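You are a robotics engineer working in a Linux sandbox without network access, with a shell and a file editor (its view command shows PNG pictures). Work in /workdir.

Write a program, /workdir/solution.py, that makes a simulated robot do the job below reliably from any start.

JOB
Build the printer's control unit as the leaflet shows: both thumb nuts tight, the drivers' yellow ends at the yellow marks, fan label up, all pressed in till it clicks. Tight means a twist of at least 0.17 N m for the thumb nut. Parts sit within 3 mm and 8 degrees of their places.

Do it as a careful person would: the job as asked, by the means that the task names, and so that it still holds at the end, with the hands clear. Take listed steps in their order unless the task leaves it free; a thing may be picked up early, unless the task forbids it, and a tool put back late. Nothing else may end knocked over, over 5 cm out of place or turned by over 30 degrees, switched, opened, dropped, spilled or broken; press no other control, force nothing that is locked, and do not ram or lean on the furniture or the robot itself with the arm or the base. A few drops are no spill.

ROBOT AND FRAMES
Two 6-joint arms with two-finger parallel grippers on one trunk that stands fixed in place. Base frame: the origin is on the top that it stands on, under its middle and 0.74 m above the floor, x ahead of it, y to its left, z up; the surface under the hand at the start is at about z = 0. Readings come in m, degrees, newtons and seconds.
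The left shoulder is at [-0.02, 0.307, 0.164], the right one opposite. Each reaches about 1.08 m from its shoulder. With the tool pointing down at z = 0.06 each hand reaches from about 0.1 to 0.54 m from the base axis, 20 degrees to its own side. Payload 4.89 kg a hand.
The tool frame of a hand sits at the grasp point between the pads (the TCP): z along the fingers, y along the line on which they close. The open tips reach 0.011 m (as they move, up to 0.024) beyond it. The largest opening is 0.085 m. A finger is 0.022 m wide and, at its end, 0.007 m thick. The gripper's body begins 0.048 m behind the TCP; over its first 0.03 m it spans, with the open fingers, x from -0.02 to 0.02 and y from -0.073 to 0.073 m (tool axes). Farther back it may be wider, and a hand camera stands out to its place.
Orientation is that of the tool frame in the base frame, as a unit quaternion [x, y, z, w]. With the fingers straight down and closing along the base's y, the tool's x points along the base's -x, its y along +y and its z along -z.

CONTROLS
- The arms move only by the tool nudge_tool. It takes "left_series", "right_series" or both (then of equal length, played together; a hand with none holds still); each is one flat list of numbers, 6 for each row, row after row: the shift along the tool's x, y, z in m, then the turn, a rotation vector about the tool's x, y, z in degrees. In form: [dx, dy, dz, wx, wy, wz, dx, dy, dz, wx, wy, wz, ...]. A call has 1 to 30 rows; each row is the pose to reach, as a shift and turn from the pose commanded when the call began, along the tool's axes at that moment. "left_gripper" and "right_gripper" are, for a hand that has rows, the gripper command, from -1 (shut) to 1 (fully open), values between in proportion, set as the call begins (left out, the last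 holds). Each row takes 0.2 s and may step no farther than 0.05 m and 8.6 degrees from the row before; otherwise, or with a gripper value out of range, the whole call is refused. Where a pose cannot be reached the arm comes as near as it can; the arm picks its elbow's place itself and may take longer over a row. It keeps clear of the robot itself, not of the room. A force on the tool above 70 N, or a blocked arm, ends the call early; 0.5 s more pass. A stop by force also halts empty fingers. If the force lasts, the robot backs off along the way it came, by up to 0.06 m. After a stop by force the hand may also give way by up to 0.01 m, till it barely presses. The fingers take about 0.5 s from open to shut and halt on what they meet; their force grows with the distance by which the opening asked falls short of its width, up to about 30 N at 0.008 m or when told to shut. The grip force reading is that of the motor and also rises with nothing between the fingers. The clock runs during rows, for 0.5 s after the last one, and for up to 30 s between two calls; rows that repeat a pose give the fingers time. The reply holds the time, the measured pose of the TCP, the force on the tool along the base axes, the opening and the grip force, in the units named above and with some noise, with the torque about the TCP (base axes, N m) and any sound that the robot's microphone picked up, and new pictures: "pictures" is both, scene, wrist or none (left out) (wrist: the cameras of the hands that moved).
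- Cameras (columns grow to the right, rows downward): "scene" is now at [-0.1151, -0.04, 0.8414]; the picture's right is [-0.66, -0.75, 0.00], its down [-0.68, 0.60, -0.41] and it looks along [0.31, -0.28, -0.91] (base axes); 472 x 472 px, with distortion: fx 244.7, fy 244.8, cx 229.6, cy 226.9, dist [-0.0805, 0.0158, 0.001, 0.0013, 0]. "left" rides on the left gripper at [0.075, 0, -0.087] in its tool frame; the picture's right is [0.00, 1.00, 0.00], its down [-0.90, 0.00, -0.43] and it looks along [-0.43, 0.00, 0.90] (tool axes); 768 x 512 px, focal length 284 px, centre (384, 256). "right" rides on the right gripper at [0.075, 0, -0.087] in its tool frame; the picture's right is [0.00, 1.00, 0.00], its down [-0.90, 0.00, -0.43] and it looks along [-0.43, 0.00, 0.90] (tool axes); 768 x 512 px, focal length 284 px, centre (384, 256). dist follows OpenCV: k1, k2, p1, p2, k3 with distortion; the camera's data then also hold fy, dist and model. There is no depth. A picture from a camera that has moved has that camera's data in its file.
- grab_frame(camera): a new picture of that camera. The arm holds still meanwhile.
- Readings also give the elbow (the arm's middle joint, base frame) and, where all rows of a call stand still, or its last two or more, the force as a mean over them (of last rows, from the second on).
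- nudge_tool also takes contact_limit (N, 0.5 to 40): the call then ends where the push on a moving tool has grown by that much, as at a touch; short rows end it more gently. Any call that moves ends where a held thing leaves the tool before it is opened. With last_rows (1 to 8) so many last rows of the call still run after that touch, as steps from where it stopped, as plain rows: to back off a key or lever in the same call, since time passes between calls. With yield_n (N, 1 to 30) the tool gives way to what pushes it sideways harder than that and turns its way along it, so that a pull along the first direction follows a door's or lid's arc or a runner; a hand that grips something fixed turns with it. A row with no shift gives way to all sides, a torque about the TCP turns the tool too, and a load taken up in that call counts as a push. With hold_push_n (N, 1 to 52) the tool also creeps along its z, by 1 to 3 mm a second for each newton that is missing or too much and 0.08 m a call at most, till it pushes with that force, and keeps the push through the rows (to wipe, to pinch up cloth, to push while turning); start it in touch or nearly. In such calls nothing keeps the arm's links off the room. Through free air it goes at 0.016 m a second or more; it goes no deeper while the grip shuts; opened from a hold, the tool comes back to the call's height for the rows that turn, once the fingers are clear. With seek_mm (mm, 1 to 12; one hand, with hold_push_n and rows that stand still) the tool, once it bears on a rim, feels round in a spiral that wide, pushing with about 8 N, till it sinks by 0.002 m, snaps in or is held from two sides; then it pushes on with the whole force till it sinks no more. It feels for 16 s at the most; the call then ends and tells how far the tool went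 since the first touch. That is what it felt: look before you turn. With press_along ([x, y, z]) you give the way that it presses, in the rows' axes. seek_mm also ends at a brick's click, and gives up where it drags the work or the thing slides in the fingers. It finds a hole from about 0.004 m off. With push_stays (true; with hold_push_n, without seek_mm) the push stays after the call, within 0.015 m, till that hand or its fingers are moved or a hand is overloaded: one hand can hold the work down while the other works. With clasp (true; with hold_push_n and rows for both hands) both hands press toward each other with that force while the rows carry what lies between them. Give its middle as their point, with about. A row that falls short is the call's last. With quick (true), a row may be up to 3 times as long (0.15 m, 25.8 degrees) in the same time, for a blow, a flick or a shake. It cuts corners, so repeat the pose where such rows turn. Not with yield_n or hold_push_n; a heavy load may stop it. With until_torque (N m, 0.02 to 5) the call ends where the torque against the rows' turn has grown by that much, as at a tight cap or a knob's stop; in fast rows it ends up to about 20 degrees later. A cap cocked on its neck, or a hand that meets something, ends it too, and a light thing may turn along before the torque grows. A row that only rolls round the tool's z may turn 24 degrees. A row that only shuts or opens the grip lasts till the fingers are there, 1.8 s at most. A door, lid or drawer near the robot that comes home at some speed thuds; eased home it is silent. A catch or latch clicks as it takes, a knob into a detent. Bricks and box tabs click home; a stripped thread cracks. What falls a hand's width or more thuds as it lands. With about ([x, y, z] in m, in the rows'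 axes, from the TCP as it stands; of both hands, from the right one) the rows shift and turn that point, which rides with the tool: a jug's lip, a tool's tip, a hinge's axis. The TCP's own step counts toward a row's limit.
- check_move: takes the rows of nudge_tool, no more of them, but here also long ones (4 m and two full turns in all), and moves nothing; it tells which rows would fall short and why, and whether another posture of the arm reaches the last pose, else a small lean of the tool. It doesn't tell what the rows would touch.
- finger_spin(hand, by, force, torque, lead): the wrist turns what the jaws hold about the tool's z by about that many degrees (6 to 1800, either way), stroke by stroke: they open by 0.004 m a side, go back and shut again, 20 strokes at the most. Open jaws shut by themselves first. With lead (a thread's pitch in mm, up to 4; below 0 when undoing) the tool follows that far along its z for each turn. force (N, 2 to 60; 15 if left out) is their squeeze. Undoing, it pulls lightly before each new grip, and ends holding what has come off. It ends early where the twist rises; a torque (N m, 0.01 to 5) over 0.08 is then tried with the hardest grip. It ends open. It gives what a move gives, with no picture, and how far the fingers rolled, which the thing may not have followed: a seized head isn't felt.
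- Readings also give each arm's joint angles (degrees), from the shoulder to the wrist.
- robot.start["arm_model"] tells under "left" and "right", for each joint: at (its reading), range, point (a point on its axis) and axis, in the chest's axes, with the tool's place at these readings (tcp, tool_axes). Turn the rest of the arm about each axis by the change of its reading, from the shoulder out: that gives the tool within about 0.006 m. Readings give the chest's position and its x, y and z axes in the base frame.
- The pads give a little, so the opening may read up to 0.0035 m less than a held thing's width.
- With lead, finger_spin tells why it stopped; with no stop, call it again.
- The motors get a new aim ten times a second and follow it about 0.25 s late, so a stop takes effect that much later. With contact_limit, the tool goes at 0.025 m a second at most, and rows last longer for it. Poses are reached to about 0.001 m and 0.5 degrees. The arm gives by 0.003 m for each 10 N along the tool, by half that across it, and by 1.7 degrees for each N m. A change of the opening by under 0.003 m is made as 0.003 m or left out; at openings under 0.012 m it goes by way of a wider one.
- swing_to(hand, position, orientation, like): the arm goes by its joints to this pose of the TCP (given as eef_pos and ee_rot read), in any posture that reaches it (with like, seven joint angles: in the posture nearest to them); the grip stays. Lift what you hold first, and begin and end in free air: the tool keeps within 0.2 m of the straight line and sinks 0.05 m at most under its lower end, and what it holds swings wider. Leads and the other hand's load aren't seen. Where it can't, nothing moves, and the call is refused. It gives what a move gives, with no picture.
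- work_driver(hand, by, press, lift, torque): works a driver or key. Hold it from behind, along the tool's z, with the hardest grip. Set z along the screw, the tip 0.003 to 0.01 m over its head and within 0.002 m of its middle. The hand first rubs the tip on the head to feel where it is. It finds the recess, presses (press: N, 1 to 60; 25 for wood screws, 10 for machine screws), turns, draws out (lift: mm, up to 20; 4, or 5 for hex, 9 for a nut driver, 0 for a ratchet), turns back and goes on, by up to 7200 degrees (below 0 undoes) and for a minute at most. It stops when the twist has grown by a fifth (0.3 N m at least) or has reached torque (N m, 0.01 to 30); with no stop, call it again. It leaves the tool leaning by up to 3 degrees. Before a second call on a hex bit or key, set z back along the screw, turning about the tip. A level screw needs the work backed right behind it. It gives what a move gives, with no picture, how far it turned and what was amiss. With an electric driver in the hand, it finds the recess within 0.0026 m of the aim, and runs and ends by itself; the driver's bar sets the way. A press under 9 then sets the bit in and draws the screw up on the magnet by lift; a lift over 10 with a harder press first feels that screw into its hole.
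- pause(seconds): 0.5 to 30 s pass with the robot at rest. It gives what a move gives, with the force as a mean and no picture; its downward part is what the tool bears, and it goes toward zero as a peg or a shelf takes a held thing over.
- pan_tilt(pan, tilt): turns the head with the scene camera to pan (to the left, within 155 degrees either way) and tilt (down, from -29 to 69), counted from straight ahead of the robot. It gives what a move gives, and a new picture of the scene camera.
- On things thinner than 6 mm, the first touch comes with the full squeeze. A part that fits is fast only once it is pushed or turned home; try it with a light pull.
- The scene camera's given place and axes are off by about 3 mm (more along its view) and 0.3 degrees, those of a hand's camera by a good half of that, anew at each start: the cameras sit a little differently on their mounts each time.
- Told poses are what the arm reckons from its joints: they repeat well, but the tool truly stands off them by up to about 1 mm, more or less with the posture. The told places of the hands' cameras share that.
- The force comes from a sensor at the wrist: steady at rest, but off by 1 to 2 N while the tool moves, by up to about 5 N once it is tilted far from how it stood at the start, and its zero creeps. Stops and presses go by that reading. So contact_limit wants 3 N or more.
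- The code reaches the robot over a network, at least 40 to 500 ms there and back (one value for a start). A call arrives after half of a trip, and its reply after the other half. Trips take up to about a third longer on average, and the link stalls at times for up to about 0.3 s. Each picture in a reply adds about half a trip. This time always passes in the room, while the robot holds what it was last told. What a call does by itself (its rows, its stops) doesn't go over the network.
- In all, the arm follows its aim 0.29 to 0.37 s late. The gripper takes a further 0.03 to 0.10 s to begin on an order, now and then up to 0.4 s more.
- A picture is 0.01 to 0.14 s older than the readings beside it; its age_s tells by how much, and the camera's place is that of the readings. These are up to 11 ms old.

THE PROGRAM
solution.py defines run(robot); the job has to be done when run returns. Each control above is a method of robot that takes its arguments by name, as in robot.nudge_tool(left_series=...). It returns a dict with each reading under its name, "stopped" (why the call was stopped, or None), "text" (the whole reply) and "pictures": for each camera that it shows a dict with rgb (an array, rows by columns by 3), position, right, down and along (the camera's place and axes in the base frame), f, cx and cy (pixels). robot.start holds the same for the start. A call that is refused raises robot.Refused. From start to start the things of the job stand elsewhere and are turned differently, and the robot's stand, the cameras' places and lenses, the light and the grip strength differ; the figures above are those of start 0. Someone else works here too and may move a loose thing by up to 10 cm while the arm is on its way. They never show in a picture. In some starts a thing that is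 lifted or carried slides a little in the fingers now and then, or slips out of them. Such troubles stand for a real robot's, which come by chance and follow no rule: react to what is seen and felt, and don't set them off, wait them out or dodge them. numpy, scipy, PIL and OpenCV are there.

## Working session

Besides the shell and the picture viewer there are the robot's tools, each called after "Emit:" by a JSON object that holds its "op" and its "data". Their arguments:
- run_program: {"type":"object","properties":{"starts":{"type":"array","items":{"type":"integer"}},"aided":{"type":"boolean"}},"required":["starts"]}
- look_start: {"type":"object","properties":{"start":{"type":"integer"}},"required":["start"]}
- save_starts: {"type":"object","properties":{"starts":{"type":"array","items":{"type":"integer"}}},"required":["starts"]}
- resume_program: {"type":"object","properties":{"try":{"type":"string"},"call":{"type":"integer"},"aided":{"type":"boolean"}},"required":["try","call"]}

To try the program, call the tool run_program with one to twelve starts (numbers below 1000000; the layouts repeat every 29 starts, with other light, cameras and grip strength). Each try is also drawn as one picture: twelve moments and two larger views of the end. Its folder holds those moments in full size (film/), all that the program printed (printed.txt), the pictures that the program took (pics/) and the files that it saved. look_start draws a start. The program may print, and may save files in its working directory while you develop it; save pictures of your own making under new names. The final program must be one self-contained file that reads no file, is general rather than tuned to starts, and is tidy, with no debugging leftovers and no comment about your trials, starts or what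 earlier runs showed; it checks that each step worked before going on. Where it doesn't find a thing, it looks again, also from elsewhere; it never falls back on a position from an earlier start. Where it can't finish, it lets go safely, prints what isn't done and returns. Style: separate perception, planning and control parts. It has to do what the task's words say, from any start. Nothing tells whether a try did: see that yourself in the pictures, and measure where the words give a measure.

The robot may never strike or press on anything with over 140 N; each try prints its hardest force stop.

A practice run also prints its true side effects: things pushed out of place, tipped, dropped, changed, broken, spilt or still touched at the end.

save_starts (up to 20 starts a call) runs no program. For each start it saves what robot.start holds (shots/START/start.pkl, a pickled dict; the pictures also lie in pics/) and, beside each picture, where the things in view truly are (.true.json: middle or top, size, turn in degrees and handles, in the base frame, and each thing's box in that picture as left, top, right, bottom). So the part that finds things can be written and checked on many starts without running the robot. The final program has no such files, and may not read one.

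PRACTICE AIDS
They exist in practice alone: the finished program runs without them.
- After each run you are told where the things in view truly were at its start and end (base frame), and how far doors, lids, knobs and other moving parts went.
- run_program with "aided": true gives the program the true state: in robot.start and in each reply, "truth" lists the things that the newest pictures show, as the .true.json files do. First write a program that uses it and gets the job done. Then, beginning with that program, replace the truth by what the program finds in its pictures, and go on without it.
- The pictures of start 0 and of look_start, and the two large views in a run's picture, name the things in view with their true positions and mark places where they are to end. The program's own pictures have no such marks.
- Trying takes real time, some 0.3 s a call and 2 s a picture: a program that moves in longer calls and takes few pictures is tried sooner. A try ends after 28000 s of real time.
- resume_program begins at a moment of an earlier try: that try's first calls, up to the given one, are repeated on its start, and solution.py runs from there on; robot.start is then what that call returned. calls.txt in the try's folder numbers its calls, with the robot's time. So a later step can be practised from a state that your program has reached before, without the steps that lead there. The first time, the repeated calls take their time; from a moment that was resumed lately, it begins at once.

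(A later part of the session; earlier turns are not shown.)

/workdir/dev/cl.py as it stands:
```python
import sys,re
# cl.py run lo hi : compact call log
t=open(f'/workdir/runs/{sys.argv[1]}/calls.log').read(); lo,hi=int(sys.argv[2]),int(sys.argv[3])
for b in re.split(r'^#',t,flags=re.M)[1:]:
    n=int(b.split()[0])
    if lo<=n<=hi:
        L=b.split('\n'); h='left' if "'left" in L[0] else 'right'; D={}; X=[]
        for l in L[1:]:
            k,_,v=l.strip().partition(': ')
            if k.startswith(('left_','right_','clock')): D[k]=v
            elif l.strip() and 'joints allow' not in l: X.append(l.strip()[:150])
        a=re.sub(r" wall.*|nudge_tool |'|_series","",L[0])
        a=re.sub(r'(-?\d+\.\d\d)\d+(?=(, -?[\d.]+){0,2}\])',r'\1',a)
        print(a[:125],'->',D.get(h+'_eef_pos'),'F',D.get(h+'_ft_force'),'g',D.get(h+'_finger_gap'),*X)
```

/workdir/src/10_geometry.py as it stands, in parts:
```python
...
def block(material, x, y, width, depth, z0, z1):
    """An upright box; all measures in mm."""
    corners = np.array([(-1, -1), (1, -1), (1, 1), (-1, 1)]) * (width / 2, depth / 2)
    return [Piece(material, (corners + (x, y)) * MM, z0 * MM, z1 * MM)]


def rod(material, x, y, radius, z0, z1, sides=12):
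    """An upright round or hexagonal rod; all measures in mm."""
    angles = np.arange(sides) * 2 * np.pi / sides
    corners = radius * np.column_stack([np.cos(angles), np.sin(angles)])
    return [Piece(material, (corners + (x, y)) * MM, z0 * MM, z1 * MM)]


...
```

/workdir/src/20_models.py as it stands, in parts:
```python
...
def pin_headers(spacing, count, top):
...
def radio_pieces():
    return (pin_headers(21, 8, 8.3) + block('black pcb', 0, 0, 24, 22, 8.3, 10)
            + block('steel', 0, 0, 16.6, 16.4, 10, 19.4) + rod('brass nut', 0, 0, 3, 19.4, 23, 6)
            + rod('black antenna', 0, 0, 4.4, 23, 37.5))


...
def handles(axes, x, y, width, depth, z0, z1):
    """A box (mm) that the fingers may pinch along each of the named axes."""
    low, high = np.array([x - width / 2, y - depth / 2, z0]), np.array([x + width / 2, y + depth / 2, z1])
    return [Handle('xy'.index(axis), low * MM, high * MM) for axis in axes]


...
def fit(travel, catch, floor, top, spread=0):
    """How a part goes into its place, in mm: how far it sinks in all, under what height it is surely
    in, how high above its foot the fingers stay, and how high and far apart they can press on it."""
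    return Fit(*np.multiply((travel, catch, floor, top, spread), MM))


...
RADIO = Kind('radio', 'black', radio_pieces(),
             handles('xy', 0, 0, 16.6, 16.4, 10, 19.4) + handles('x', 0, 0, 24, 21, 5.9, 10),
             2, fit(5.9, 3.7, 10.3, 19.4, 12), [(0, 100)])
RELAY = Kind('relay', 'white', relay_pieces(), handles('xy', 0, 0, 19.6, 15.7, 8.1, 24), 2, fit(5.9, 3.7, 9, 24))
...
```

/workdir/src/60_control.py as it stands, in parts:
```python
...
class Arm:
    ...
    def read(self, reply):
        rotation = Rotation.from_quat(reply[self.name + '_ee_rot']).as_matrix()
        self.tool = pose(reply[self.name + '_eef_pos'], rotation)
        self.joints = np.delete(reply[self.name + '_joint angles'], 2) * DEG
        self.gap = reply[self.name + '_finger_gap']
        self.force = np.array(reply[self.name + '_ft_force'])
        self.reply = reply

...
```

```bash
cd /workdir && python - <<'E'
def sub(path,a,b):
    s=open(path).read(); assert s.count(a)==1,(path,a,s.count(a)); open(path,'w').write(s.replace(a,b))
sub('src/20_models.py',"""    return (pin_headers(21, 8, 8.3) + block('black pcb', 0, 0, 24, 22, 8.3, 10)
            + block('steel', 0, 0, 16.6, 16.4, 10, 19.4) + rod('brass nut', 0, 0, 3, 19.4, 23, 6)
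            + rod('black antenna', 0, 0, 4.4, 23, 37.5))""","""    return (pin_headers(21.1, 8, 8.6) + block('black pcb', 0, 0, 24, 22.2, 8.6, 10.3)
            + block('steel', 0, 0, 16.9, 19.5, 10.3, 19.3) + rod('brass nut', 0, 0, 3, 19.3, 23.4, 6)
            + rod('black antenna', 0, 0, 4.5, 23.4, 37.2))""")
sub('src/20_models.py',"""handles('xy', 0, 0, 16.6, 16.4, 10, 19.4) + handles('x', 0, 0, 24, 21, 5.9, 10),
             2, fit(5.9, 3.7, 10.3, 19.4, 12)""","""handles('xy', 0, 0, 16.9, 19.5, 10.3, 19.3) + handles('x', 0, 0, 24, 21, 5.9, 10.3),
             2, fit(5.9, 3.7, 10.6, 19.3, 12)""")
E
python dev/cl.py 018_start120 52 60 | cut -c1-200; echo; python dev/cl.py 018_start132 99 100 | cut -c1-260; grep -A14 "^#100 " runs/018_start132/calls.log | cut -c1-200 | tail -14; grep -E "^\[1[3-8][0-9] " runs/018_start131/log.txt | cut -c1-170 | tail -16
```

```text
52 {left: 3 rows [-0.0036, 0.0004, 0.0047, 0.00, -0.06, 0.06], contact_limit: 8} -> [0.1888, -0.4271, 0.0687] F [2.5, -1.3, 2.6] g 0.0121
53 {left: 10 rows [-0.0067, -0.0, 0.0096, 0.0, 0.0, 0.0], contact_limit: 4} -> [0.1888, -0.4266, 0.061] F [2.8, -1.1, 3.1] g 0.0121 stopped in row 10 (left hand): the force on the tool changed by as m
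54 {left: 4 rows [-0.0018, -0.0, 0.0043, 0.0, 0.0, 0.0]} -> [0.1885, -0.4265, 0.0606] F [2.7, -1.4, 9.4] g 0.0121
55 {left: 3 rows [-0.0008, 0.0001, 0.003, 0.10, 0.00, 0.03]} -> [0.1879, -0.4266, 0.0595] F [2.5, -0.1, 14.2] g 0.0121
56 {left: 3 rows [-0.001, -0.0001, 0.0037, 0.37, -0.21, 0.35]} -> [0.1878, -0.4268, 0.0595] F [2.7, 2.2, 16.2] g 0.0121 left hand out of reach, approached as far as the arm can: row 2 (row 2: the arm 
57 {left: 3 rows [-0.0008, -0.0002, 0.0025, -0.21, -0.00, -0.06]} -> [0.1878, -0.4268, 0.0594] F [3.0, 2.1, 16.5] g 0.0121
58 {left: 4 rows [0.0043, -0.0, -0.0116, 0.14, 0.00, -0.07]} -> [0.1899, -0.4266, 0.0642] F [2.1, -1.7, 1.5] g 0.0121
59 {left: 2 rows [-0.0, 0.002, 0.0, 0.0, 0.0, 0.0]} -> [0.1892, -0.425, 0.0642] F [2.2, -1.3, 1.8] g 0.0121
60 {left: 1 rows [0.0, -0.002, 0.0, 0.0, 0.0, 0.0]} -> [0.1899, -0.4267, 0.0643] F [1.9, -0.6, 2.0] g 0.0121

99 {left: 4 rows [0.0, 0.0, -0.03, 0.0, 0.0, 0.0]} -> [0.3057, -0.0562, 0.0833] F [0.2, -0.2, 0.8] g 0.0169
100 {left: 12 rows [-0.1277, 0.3826, 0.0057, 0.01, -24.65, -0.47], quick: True, left_gripper: 1.0, pictures: wrist} -> [0.1832, -0.4177, 0.0801] F [-1.4, -0.8, 0.4] g 0.0853 left hand out of reach, approached as far as the arm can: row 8 (row 8: the arm would 
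    clock: 284.8
    left_eef_pos: [0.1832, -0.4177, 0.0801]
    left_ee_rot: [0.979, 0.0, -0.204, 0.004]
    left_ft_force: [-1.4, -0.8, 0.4]
    left_torque: [0.12, -0.22, -0.01]
    left_finger_gap: 0.0853
    left_grasp_force: 0.1
    left hand out of reach, approached as far as the arm can: row 8 (row 8: the arm would meet the robot's body; short by 0.021 m and 1.0 degrees)
    right_eef_pos: [-0.2922, -0.6669, 0.2629]
    right_ee_rot: [0.783, 0.622, -0.001, 0.0]
    right_ft_force: [-0.4, -0.8, 1.0]
    right_torque: [0.1, -0.06, 0.0]
    right_finger_gap: 0.0288
    right_grasp_force: 0.1
[134 394s] inhand driver  0.77 [-0.5 -1.  -0.6] [ 0. -0.  0.]
[136 399s] let_go driver foot z 0.2 F [ 0.9  0.5 -0.3]
[138 402s] plan driver left final  lean 0 0 w 12.0 area 154 [ 0.2733 -0.1293] 0.1s
[140 412s] see driver L0.83 A0.18 B0.99 OK [ 0.3641 -0.3492  0.0118] [0. 0. 1.] [ 0.8 -1.8  0. ] [ 0.   0.  -0.1] [('stepper driver', [-0.1, 0.2, 0.3], 0)]
[144 421s] picked 0.0122
[145 425s] inhand driver  0.76 [-1.7 -1.4 -0.4] [-0.  -8.4 -0. ]
[145 425s] refit chassis True 0.61 [ 0.5 -0.8  0. ] [ 0.   0.  -0.1] z 0.0 1.0s
[146 429s] inhand driver  0.7 [ 0.1 -0.5  0. ] [-0.  0. -0.]
[146 429s] refit chassis True 0.66 [-0.6  0.3  0. ] [0. 0. 0.] z 0.0 0.6s
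[150 436s] walled False 1.8
[154 444s] feel driver True rim 1.6 probes 4 moved [-0.   0.7 -1.9] F [ 0.1 -0.4  0.1]
[157 448s] walled False -0.3
[186 504s] feel driver False rim -0.1 probes 29 moved [0.5 0.2 1.5] F [-0.6 -0.9 -0.4]
[186 504s] feed driver False short 0.0 calls 39 [1.2 0.8 1.4] [ 0.   0.4 -0. ] tool [ 1.   1.2 -0. ]
[187 504s] inhand driver  0.7 [-0.5 -0.1 -0. ] [ 0. -0. -0.]
[187 504s] refit chassis True 0.67 [-1.6 -0.3 -0. ] [0.  0.  0.1] z 0.0 2.7s
```

```bash
cd /workdir; wc -l src/*; cat src/60_control.py
```

```text
   140 src/10_geometry.py
   397 src/20_models.py
   249 src/30_fit.py
    25 src/32_camera.py
   174 src/34_colour.py
   139 src/38_survey.py
   145 src/40_scene.py
   421 src/50_planning.py
   163 src/60_control.py
   237 src/70_skills.py
   111 src/80_job.py
  2201 total


# =============================================================================
# Control: moving the arms and reading their sensors
# =============================================================================

class Trouble(Exception):
    """A step didn't go as planned."""


def between(a, b, share):
    rotation = Rotation.from_rotvec(share * Rotation.from_matrix(a[:3, :3].T @ b[:3, :3]).as_rotvec())
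    return pose(a[:3, 3] + share * (b[:3, 3] - a[:3, 3]), a[:3, :3] @ rotation.as_matrix())


def paced(path, stride, swing=5 * DEG, eased=False):
    """Poses along a path (without its first one) that lie at most a stride and a swing apart."""
    marks = np.cumsum([0] + [max(distance(a, b) / stride, angle_between(a, b) / swing) + 1e-9
                             for a, b in zip(path, path[1:])])
    count = int(marks[-1] * (1.34 if eased else 1)) + 1
    shares = np.arange(1, count + 1) / count
    if eased:
        shares = np.interp(shares, (0, 0.25, 0.75, 1), (0, 1 / 6, 5 / 6, 1))
    places = np.interp(shares * marks[-1], marks, np.arange(len(path)))
    firsts = np.minimum(places.astype(int), len(path) - 2)
    return [between(path[i], path[i + 1], place - i) for i, place in zip(firsts, places)]


def at_height(frame, z):
    return shifted(frame, UP * (z - frame[2, 3]))


class Arm:
    """One arm with its gripper and hand camera. `tool` is the measured pose, `aim` the commanded one."""
    PARKED = {'left': (-8, -25, 115, 90, 90, 0), 'right': (-163, -10, 112, 102, 90, -60)}
    GIVE = np.array([0.15, 0.15, 0.3]) * MM  # for each newton along the tool's axes

    def __init__(self, robot, name):
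        self.robot, self.name, self.other = robot, name, None
        self.chain = Chain(name, robot.start)
        self.park_joints = np.array(self.PARKED[name]) * DEG
        self.park_pose, self.parked = self.chain.tool(self.park_joints), np.vstack(self.chain.spheres(self.park_joints))
        self.read(robot.start)
        self.aim, self.clicked = self.tool, False
        self.camera = HandCamera(Picture.from_reply(robot.start['pictures'][name]), self.tool, self.gap)

    def read(self, reply):
        rotation = Rotation.from_quat(reply[self.name + '_ee_rot']).as_matrix()
        self.tool = pose(reply[self.name + '_eef_pos'], rotation)
        self.joints = np.delete(reply[self.name + '_joint angles'], 2) * DEG
        self.gap = reply[self.name + '_finger_gap']
        self.force = np.array(reply[self.name + '_ft_force'])
        self.reply = reply

    def call(self, control, **arguments):
        try:
            self.read(getattr(self.robot, control)(**arguments))
        except self.robot.Refused as refusal:
            raise Trouble(f'{control} was refused: {refusal}') from refusal
        self.clicked |= bool(re.search('heard:.*(snap|click)', self.reply['text']))

    def spheres(self):
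        return np.vstack(self.chain.spheres(self.joints))

    def is_parked(self):
        return np.abs(self.joints - self.park_joints).max() < 5 * DEG

    def picture(self):
        """The newest picture of the hand camera; it is taken now unless the last move brought one."""
        reply = self.reply if self.name in self.reply['pictures'] else self.robot.grab_frame(camera=self.name)
        spheres = np.vstack([*self.chain.spheres(self.joints)[:3], self.other.spheres()])
        picture = Picture.from_reply(reply['pictures'][self.name])
        return self.camera.corrected(picture, self.tool, self.gap, spheres + (0, 0, 0, 9 * MM))

    def follow(self, tools, gap=None, look=False, pressing=False, **options):
        """Send the tool through these poses; False if a contact limit ended that early."""
        if gap is not None:
            options[self.name + '_gripper'] = float(np.clip(2 * gap / FULL_GAP - 1, -1, 1))
        while tools:
            moves = [inverse(self.aim) @ tool for tool in tools[:30]]
            moves = list(itertools.takewhile(lambda move: angle_between(move, np.eye(4)) < 160 * DEG, moves))
            rows = [(*move[:3, 3], *Rotation.from_matrix(move[:3, :3]).as_rotvec(degrees=True)) for move in moves]
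            goal, tools = tools[len(moves) - 1], tools[len(moves):]
            if look and not tools:
                options['pictures'] = 'wrist'
            self.call('nudge_tool', **{self.name + '_series': np.ravel(rows).tolist()}, **options)
            stopped, miss = self.reply['stopped'], distance(goal, self.tool)
            arrived = miss < 2 * MM and angle_between(goal, self.tool) < 1 * DEG
            self.aim = self.tool if stopped else goal if pressing else between(goal, self.tool, 0.5 if arrived else 1)
            if stopped and 'contact_limit' in options:
                return False
            if stopped or miss > 20 * MM:
                raise Trouble(f'the {self.name} arm did not get there ({stopped})')
        return True

    def grip(self, gap):
        self.follow([self.aim], gap=gap)

    def line(self, goal, stride=10 * MM):
        self.follow(paced([self.aim, goal], stride))

    def creep(self, *path, look=False):
        """Go along a path slowly enough to stop at an obstacle."""
        if not self.follow(paced([self.aim, *path], 5 * MM) + [path[-1]], contact_limit=8, look=look):
            raise Trouble(f'the {self.name} hand met something')

    def reach(self, goal, look=False):
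        """Go over a nearby goal and gently down to it."""
        top = max(self.aim[2, 3], goal[2, 3])
        self.creep(at_height(self.aim, top), at_height(goal, top), goal, look=look)

    def touch_down(self, z):
        """Sink till the hand or what it holds bears on something, to height z at most; tells whether it does."""
        return not self.follow(paced([self.aim, at_height(self.aim, z)], 1.2 * MM), contact_limit=4)

    def press(self, forces):
        """Push down with these forces in turn till there is a click, and ease off."""
        for force in forces:
            if not self.clicked:
                axes = self.tool[:3, :3]
                goal = shifted(self.tool, -axes @ (self.GIVE * axes[2]) * force - UP * MM)
                self.follow(paced([self.aim, goal], 2 * MM) + [goal], pressing=True)
        self.line(self.tool, 4 * MM)

    def spin(self, torque, lead):
        """Screw on what is between the fingers; tells whether it came tight."""
        for _ in range(6):
            self.call('finger_spin', hand=self.name, by=1800, lead=lead / MM, torque=torque)
            self.aim = self.tool
            if self.reply['stopped']:
                break
        return 'rose to the torque' in str(self.reply['stopped'])

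    def fly(self, legs, **options):
        """Go quickly along several paths in turn, with a short halt at the end of each."""
        tools, goal = [], legs[-1][-1]
        for leg in legs:
            if len(leg) > 2 or distance(*leg) > 1 * MM or angle_between(*leg) > 1 * DEG:
                tools += paced(leg, 70 * MM, 16 * DEG, eased=True) + leg[-1:]
        self.follow(tools + [goal], quick=True, **options)
        if angle_between(goal, self.tool) > 4 * DEG:
            raise Trouble(f'the {self.name} arm did not turn as it should')

    def cross(self, goal, terrain, load=None, gap=None, look=False):
        points = hand_points(self.gap, load if gap is None else hand_points(gap))
        route = plan_route(self.chain, self.aim, goal, terrain, points, self.other.spheres())
        if route is None:
            raise Trouble(f'no way for the {self.name} arm')
        legs = [[self.aim, route[0]], route, [route[-1], goal]]
        if gap is not None and gap > self.gap + 3 * MM and distance(self.aim, route[0]) > 2 * MM:
            self.fly(legs[:1])
            legs = legs[1:]
        self.fly(legs, gap=gap, look=look)

    def travel(self, goal, terrain, load=None, gap=None, look=False):
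        """Rise, cross over and come down at the goal, with the other arm out of the way.
        The load is points in the tool frame."""
        if not self.other.is_parked():
            self.other.cross(self.other.park_pose, terrain)
        self.cross(goal, terrain, load, gap, look)

    def can_travel(self, goal, terrain):
        return plan_route(self.chain, self.aim, goal, terrain, hand_points(FULL_GAP), self.other.parked) is not None
```

```bash
cd /workdir; cat src/70_skills.py src/80_job.py
```

```text
# =============================================================================
# Control: looking, picking, placing and fastening
# =============================================================================

NUT_TORQUE, NUT_LEAD = 0.23, 0.8 * MM
PROBES = sorted(itertools.product(np.arange(-4, 5) * 0.7 * MM, np.arange(-2, 3) * 0.7 * MM),
                key=lambda offset: np.hypot(offset[0], 1.6 * offset[1]))[1:29]


class Hold:
    """A part in a hand; `frame` is its pose in the tool frame."""

    def __init__(self, arm, thing, grasp):
        self.arm, self.thing, self.kind, self.grasp, self.up = arm, thing, thing.kind, grasp, arm.tool[2, :3]
        miss = inverse(arm.tool) @ thing.frame @ grasp.frame
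        centred = pose(miss[:3, 3] * (1, 0, 1), turn(1, np.arctan2(miss[0, 2], miss[0, 0])))
        self.frame = self.expected = centred @ inverse(grasp.frame)

    def points(self):
        return apply(self.frame, edge_points(self.kind.shape, 12 * MM))

    def tool_for(self, place, lift=0.0):
        return shifted(place, UP * lift) @ inverse(self.frame)

    def height_over(self, place):
        return (self.arm.tool @ self.frame)[2, 3] - place[2, 3]

    def has_slid(self):
        return distance(self.frame, self.expected) > 2.5 * MM or angle_between(self.frame, self.expected) > 0.1 * DEG

    def check(self):
        width = self.grasp.width
        if not max(0 if self.grasp.rough else width - 3.5 * MM, 1 * MM) < self.arm.gap < width + 2.5 * MM:
            raise Trouble(f'the {self.kind.name} is not in the fingers as it should be')

    def look(self):
        """Measure how the part sits in the fingers; returns the picture without it."""
        picture = self.arm.picture()
        frame = fit_in_hand(self.kind, picture, self.arm.tool, self.frame if self.has_slid() else self.expected, self.up)
        if frame is not None:
            self.frame = frame
        return picture.without(self.kind.shape, self.arm.tool @ self.frame)

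    def carry(self, place, terrain):
        """Bring the part over a place and take a picture there."""
        over = terrain.lifted(self.tool_for(place), hand_points(self.arm.gap, self.points()))
        self.arm.travel(over, terrain, load=self.points(), look=True)

    def is_walled(self):
        """Whether the part resists a small shift sideways, as it does in its opening."""
        arm, start, force = self.arm, self.arm.aim, self.arm.force
        arm.follow([start @ pose((0, 2 * MM, 0))] * 2, pressing=True)
        resistance = (arm.force - force) @ start[:3, 1]
        arm.line(start)
        return resistance < -2.5

    def is_in(self, seat):
        """Whether the part has got past the rim of its opening."""
        excess = self.height_over(seat) - self.kind.fit.catch
        return excess < 0 if abs(excess) > (4 if self.has_slid() else 0.8) * MM else self.is_walled()

    def feel_round(self):
        """Tap on the rim all round till the part sinks; tells whether it did."""
        arm, rim = self.arm, self.arm.tool
        across = rim[:3, 1]
        for x, y in PROBES:
            over = shifted(rim, x * np.cross(UP, across) + y * across + UP * MM)
            arm.follow([at_height(arm.aim, over[2, 3])] * 2 + [over] * 2
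                       + paced([over, shifted(over, -UP * 3.2 * MM)], 1.7 * MM), pressing=True)
            self.check()
            if arm.tool[2, 3] < rim[2, 3] - 1.6 * MM:
                return True
        arm.line(shifted(rim, UP * 2 * MM))
        return False

    def feed(self, seat, short):
        """Lower the part into its opening, at most to `short` above its seat."""
        for _ in range(3):
            self.arm.touch_down(self.tool_for(seat, short or -2.5 * MM)[2, 3])
            self.check()
            if self.is_in(seat):
                return True
            if not self.feel_round():
                break
        return False


class Cell:
    """Both arms at the table, with what is known of it."""
    SURVEY_OFFSETS = np.array([(0, 0, 0), (-35, 45, 0), (-15, -45, -20), (-55, 0, 20)]) * MM

    def __init__(self, robot):
        self.arms = left, right = Arm(robot, 'left'), Arm(robot, 'right')
        left.other, right.other = right, left
        self.scene = Scene([arm.chain.shoulder for arm in self.arms])
        self.offsets, self.hold = itertools.cycle(self.SURVEY_OFFSETS), None

    def survey(self):
        """Look the whole table over, each time from other places."""
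        terrain, offset, pictures = self.scene.terrain(), next(self.offsets), []
        for name, tool in SURVEY_VIEWS:
            arm = next(arm for arm in self.arms if arm.name == name)
            view = terrain.lifted(shifted(tool, offset), hand_points(FULL_GAP))
            if arm.can_travel(view, terrain):
                arm.travel(view, terrain, gap=FULL_GAP, look=True)
                pictures.append(arm.picture())
        if not self.scene.remap(pictures):
            raise Trouble('the chassis is not in sight')
        picture = self.look_at(self.scene.unit.seat(BOARD_ON_CHASSIS)[:3, 3], 0.2)
        if not self.scene.unit.refit(picture, BOARD_ON_CHASSIS):
            raise Trouble('the chassis is not where it seemed to be')

    def look_at(self, point, reach, avoid=None):
        terrain = self.scene.terrain()
        for arm, tool in itertools.islice(views_of(point, reach, self.arms, terrain, avoid), 12):
            if arm.can_travel(tool, terrain):
                arm.travel(tool, terrain, gap=FULL_GAP, look=True)
                return arm.picture()
        raise Trouble('no camera gets a view')

    def examine(self, thing):
        """Look closely at a thing, from a second side if in doubt; tells whether it is there."""
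        colourings = []
        for _ in range(2):
            avoid = colourings[0].picture.eye[:3, 3] if colourings else None
            picture = self.look_at(thing.centre, 0.14 + 0.55 * thing.kind.shape.radius, avoid)
            colourings.append(self.scene.learn(picture))
            sighting = thing.relocate(colourings, 14 * MM, trust=0)
            if sighting.is_convincing or sighting.worth < 1:
                break
        return sighting.is_convincing

    def things_like(self, kind):
        """The things of a kind: those that are known, then those that a close look confirms."""
        yield from reversed(self.scene.known(kind))
        for thing in self.scene.suspects(kind):
            if self.examine(thing):
                self.scene.add(thing)
                yield thing

    def pick(self, planner, transfer):
        """Take a part after a last look; False if it lies otherwise than was planned for."""
        thing, arm, grasp, terrain = planner.thing, transfer.arm, transfer.grasp, self.scene.terrain()
        planned, gap = thing.frame, grasp.width + 2 * SIDE_ROOM
        arm.travel(lookout(planned @ grasp.frame, terrain), terrain, gap=FULL_GAP, look=True)
        if not thing.relocate([self.scene.learn(arm.picture())], 8 * MM, trust=0.15).is_convincing:
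            if not self.examine(thing):
                raise Trouble(f'the {thing.kind.name} is not where it was')
        tool = thing.frame @ grasp.frame
        if (distance(planned, thing.frame) > 15 * MM or angle_between(planned, thing.frame) > 20 * DEG
                or planned[2, :3] @ thing.frame[2, :3] < np.cos(3 * DEG) or planner.room(arm, tool, gap) < -1 * MM):
            return False
        arm.travel(backed_off(tool, thing.kind), terrain, gap=gap)
        arm.creep(tool)
        arm.grip(0)
        hold = Hold(arm, thing, grasp)
        hold.check()
        self.hold = hold
        self.scene.loose.remove(thing)
        arm.line(shifted(arm.aim, UP * 20 * MM))
        hold.check()
        return True

    def let_go(self, room):
        arm, kind = self.hold.arm, self.hold.kind
        arm.grip(min(arm.gap + 2 * room, FULL_GAP))
        self.hold = None
        arm.line(backed_off(arm.aim, kind))

    def set_down(self, place):
        """Put the held part on the table."""
        hold = self.hold
        hold.carry(place, self.scene.terrain())
        self.scene.learn(hold.look())
        doubt = (6 if hold.has_slid() or hold.grasp.rough else 3) * MM
        hold.arm.reach(hold.tool_for(place, doubt))
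        hold.arm.touch_down(hold.tool_for(place, -doubt)[2, 3])
        self.let_go(SIDE_ROOM)
        self.scene.loose.append(Thing(hold.kind, hold.kind.settled(place)))

    def insert(self, base, offset):
        """Bring the held part into an opening of the unit or the stand, by what the hand camera sees of
        both and then by touch. Returns how far the fingers have to keep it from going home."""
        hold, arm, kind = self.hold, self.hold.arm, self.hold.kind
        hold.carry(base.seat(offset), self.scene.terrain())
        for height, again in ((9 * MM, True), (3.5 * MM, False), (3.5 * MM, False)):
            hold.check()
            if not base.refit(hold.look(), offset):
                raise Trouble(f'the {base.kind.name} is not where it was')
            seat, terrain = base.seat(offset), self.scene.terrain()
            short = max(-terrain.room_at_work(hold.tool_for(seat), hold.grasp.width + 2 * RELEASE_ROOM), 0)
            if short > allowed_shortfall(kind) + 1.5 * MM or arm.chain.solve(hold.tool_for(seat)) is None:
                raise Trouble(f'the {kind.name} has slid too far in the fingers')
            short = min(short, allowed_shortfall(kind)) if short > 1 * MM else 0
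            arm.reach(hold.tool_for(seat, kind.fit.travel + height + 2 * MM * hold.has_slid()), look=again)
            arm.clicked = False
            if not again and hold.feed(seat, short):
                return short
        raise Trouble(f'the {kind.name} does not go in')

    def bear_on(self, step):
        """Set the fingertips on a part in its seat. Returns the arm and how high the part stands over
        its seat; None if the fingers meet nothing."""
        kind, seat, terrain = step.kind, self.scene.unit.seat(step.seat), self.scene.terrain()
        arms = sorted(self.arms, key=lambda arm: arm.is_parked())
        presses = TransferPlanner(arms, self.scene, Thing(kind, seat), [seat]).presses()
        arm, tool = next(((arm, tool) for arm, tool in presses if arm.can_travel(tool, terrain)), (None, None))
        if arm is None:
            raise Trouble(f'no hand gets on top of the {kind.name}')
        arm.travel(shifted(tool, UP * 25 * MM), terrain, gap=kind.fit.spread)
        arm.reach(shifted(tool, UP * (kind.fit.travel + 2 * MM)))
        return arm, tool if arm.touch_down(tool[2, 3] - 4 * MM) else None

    def put_aside(self):
        """Put the held part down in the open, turned as it was picked up."""
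        hold, terrain = self.hold, self.scene.terrain()
        planner = TransferPlanner(self.arms, self.scene, hold.thing, [hold.thing.frame])
        places = itertools.islice(planner.open_places(hold.arm, hold.grasp), 20)
        hold.frame = hold.expected
        self.set_down(next((place for place in places if hold.arm.can_travel(hold.tool_for(place), terrain)),
                           hold.thing.frame))

    def free_hands(self):
        """Put down what a hand holds, and lift the hands clear."""
        if self.hold and self.hold.arm.gap > 1 * MM:
            self.put_aside()
        self.hold = None
        for arm in self.arms:
            if arm.tool[2, 3] < 0.12:
                arm.grip(min(arm.gap + 2 * RELEASE_ROOM, FULL_GAP))
                arm.line(arm.aim @ pose((0, 0, -30 * MM)))
            clear = arm.aim.copy()
            clear[0, 3], clear[2, 3] = min(clear[0, 3], 0.55), max(clear[2, 3], 0.17)
            if distance(clear, arm.aim) > 5 * MM and arm.chain.solve(clear) is not None:
                arm.line(clear, 20 * MM)


# =============================================================================
# The job: the leaflet's steps, one after the other
# =============================================================================

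class Task:
    """One step of the leaflet. After any trouble it looks the table over anew and tries again."""
    ATTEMPTS, TRANSFERS = 8, 9

    def __init__(self, cell, step):
        self.cell, self.scene, self.step, self.kind = cell, cell.scene, step, step.kind
        self.failures, self.is_fast = Counter(), False

    def carry_out(self):
        """Tells whether the part is in its place and fast."""
        for attempt in range(self.ATTEMPTS):
            try:
                if attempt or self.scene.unit is None:
                    self.cell.free_hands()
                    self.cell.survey()
                for _ in range(self.TRANSFERS):
                    if self.step in self.scene.done:
                        self.secure()
                        return True
                    self.move_on()
            except Trouble as trouble:
                print(f'{self.kind.name}: {trouble}')
        return False

    def plan(self):
        """The planner and transfer for some part of the kind, and what the part is bound for."""
        stand = next(self.cell.things_like(STAND), None) if self.kind in FUSES else None
        for thing in self.cell.things_like(self.kind):
            base, offsets = (stand, HOLDERS) if stand and not thing.raised else (self.scene.unit, [self.step.seat])
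            planner = TransferPlanner(self.cell.arms, self.scene, thing, [base.seat(offset) for offset in offsets])
            shunned = [key for key, count in self.failures.items() if count > 1]
            transfer = planner.next_transfer(shunned) or (planner.next_transfer() if shunned else None)
            if transfer:
                return planner, transfer, base
        raise Trouble(f'no {self.kind.name} is in sight and within reach')

    def move_on(self):
        """Pick the part up and put it on the table, in the fuse stand or in its seat."""
        planner, transfer, base = self.plan()
        offset = inverse(base.frame) @ transfer.target
        self.failures[transfer.key] += 1
        if self.cell.pick(planner, transfer):
            if not transfer.final:
                self.cell.set_down(transfer.target)
            elif base is self.scene.unit:
                self.seat_part(offset)
            else:
                self.cell.insert(base, offset)
                self.cell.let_go(SIDE_ROOM)
                self.scene.loose.append(Thing(self.kind, base.seat(offset), raised=True))
        self.failures[transfer.key] -= 1

    def seat_part(self, offset):
        cell, hold, arm = self.cell, self.cell.hold, self.cell.hold.arm
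        short = cell.insert(self.scene.unit, offset)
        if self.kind is BOARD:
            arm.press([8])
            self.is_fast = True
        elif self.kind is not NUT and not short:
            arm.press([14, 24, 34, 44])
            if not arm.clicked and not hold.is_walled():
                raise Trouble(f'the {self.kind.name} is not in its opening')
        self.scene.tick_off(self.step)
        if self.kind is NUT:
            cell.hold = None
            self.is_fast = arm.spin(NUT_TORQUE, NUT_LEAD)
            arm.line(backed_off(arm.aim, NUT))
        else:
            self.is_fast |= arm.clicked
            cell.let_go(RELEASE_ROOM)

    def secure(self):
        """Make sure that a part in its seat is fast: a nut tight and down, any other part pressed home."""
        if self.is_fast and self.kind is not NUT:
            return
        arm, tool = self.cell.bear_on(self.step)
        if tool is None:
            self.scene.take_back()
            raise Trouble(f'the {self.kind.name} is not in its seat')
        if self.kind is not NUT:
            arm.clicked = False
            arm.press([24, 36, 48])
            self.is_fast = True
        height = arm.tool[2, 3] - tool[2, 3]
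        arm.line(shifted(tool, UP * 20 * MM))
        if (arm.clicked and self.kind is not NUT) or (self.is_fast and height < 2 * MM):
            return
        self.is_fast = False
        if self.kind is not NUT:
            self.scene.take_back()
            raise Trouble(f'the {self.kind.name} does not go home')
        arm.grip(34 * MM)
        arm.reach(shifted(tool, UP * (height + NUT.fit.floor - NUT.fit.top - 1.5 * MM)))
        self.is_fast = arm.spin(NUT_TORQUE, NUT_LEAD)
        raise Trouble('the thumb nut has to be checked again')


def run(robot):
    cell = Cell(robot)
    undone = list(itertools.dropwhile(lambda step: Task(cell, step).carry_out(), LEAFLET))
    try:
        cell.free_hands()
    except Trouble as trouble:
        print(f'The hands may not be clear: {trouble}')
    print('Not done: ' + ', '.join(step.kind.name for step in undone) if undone else 'The control unit is built.')
```

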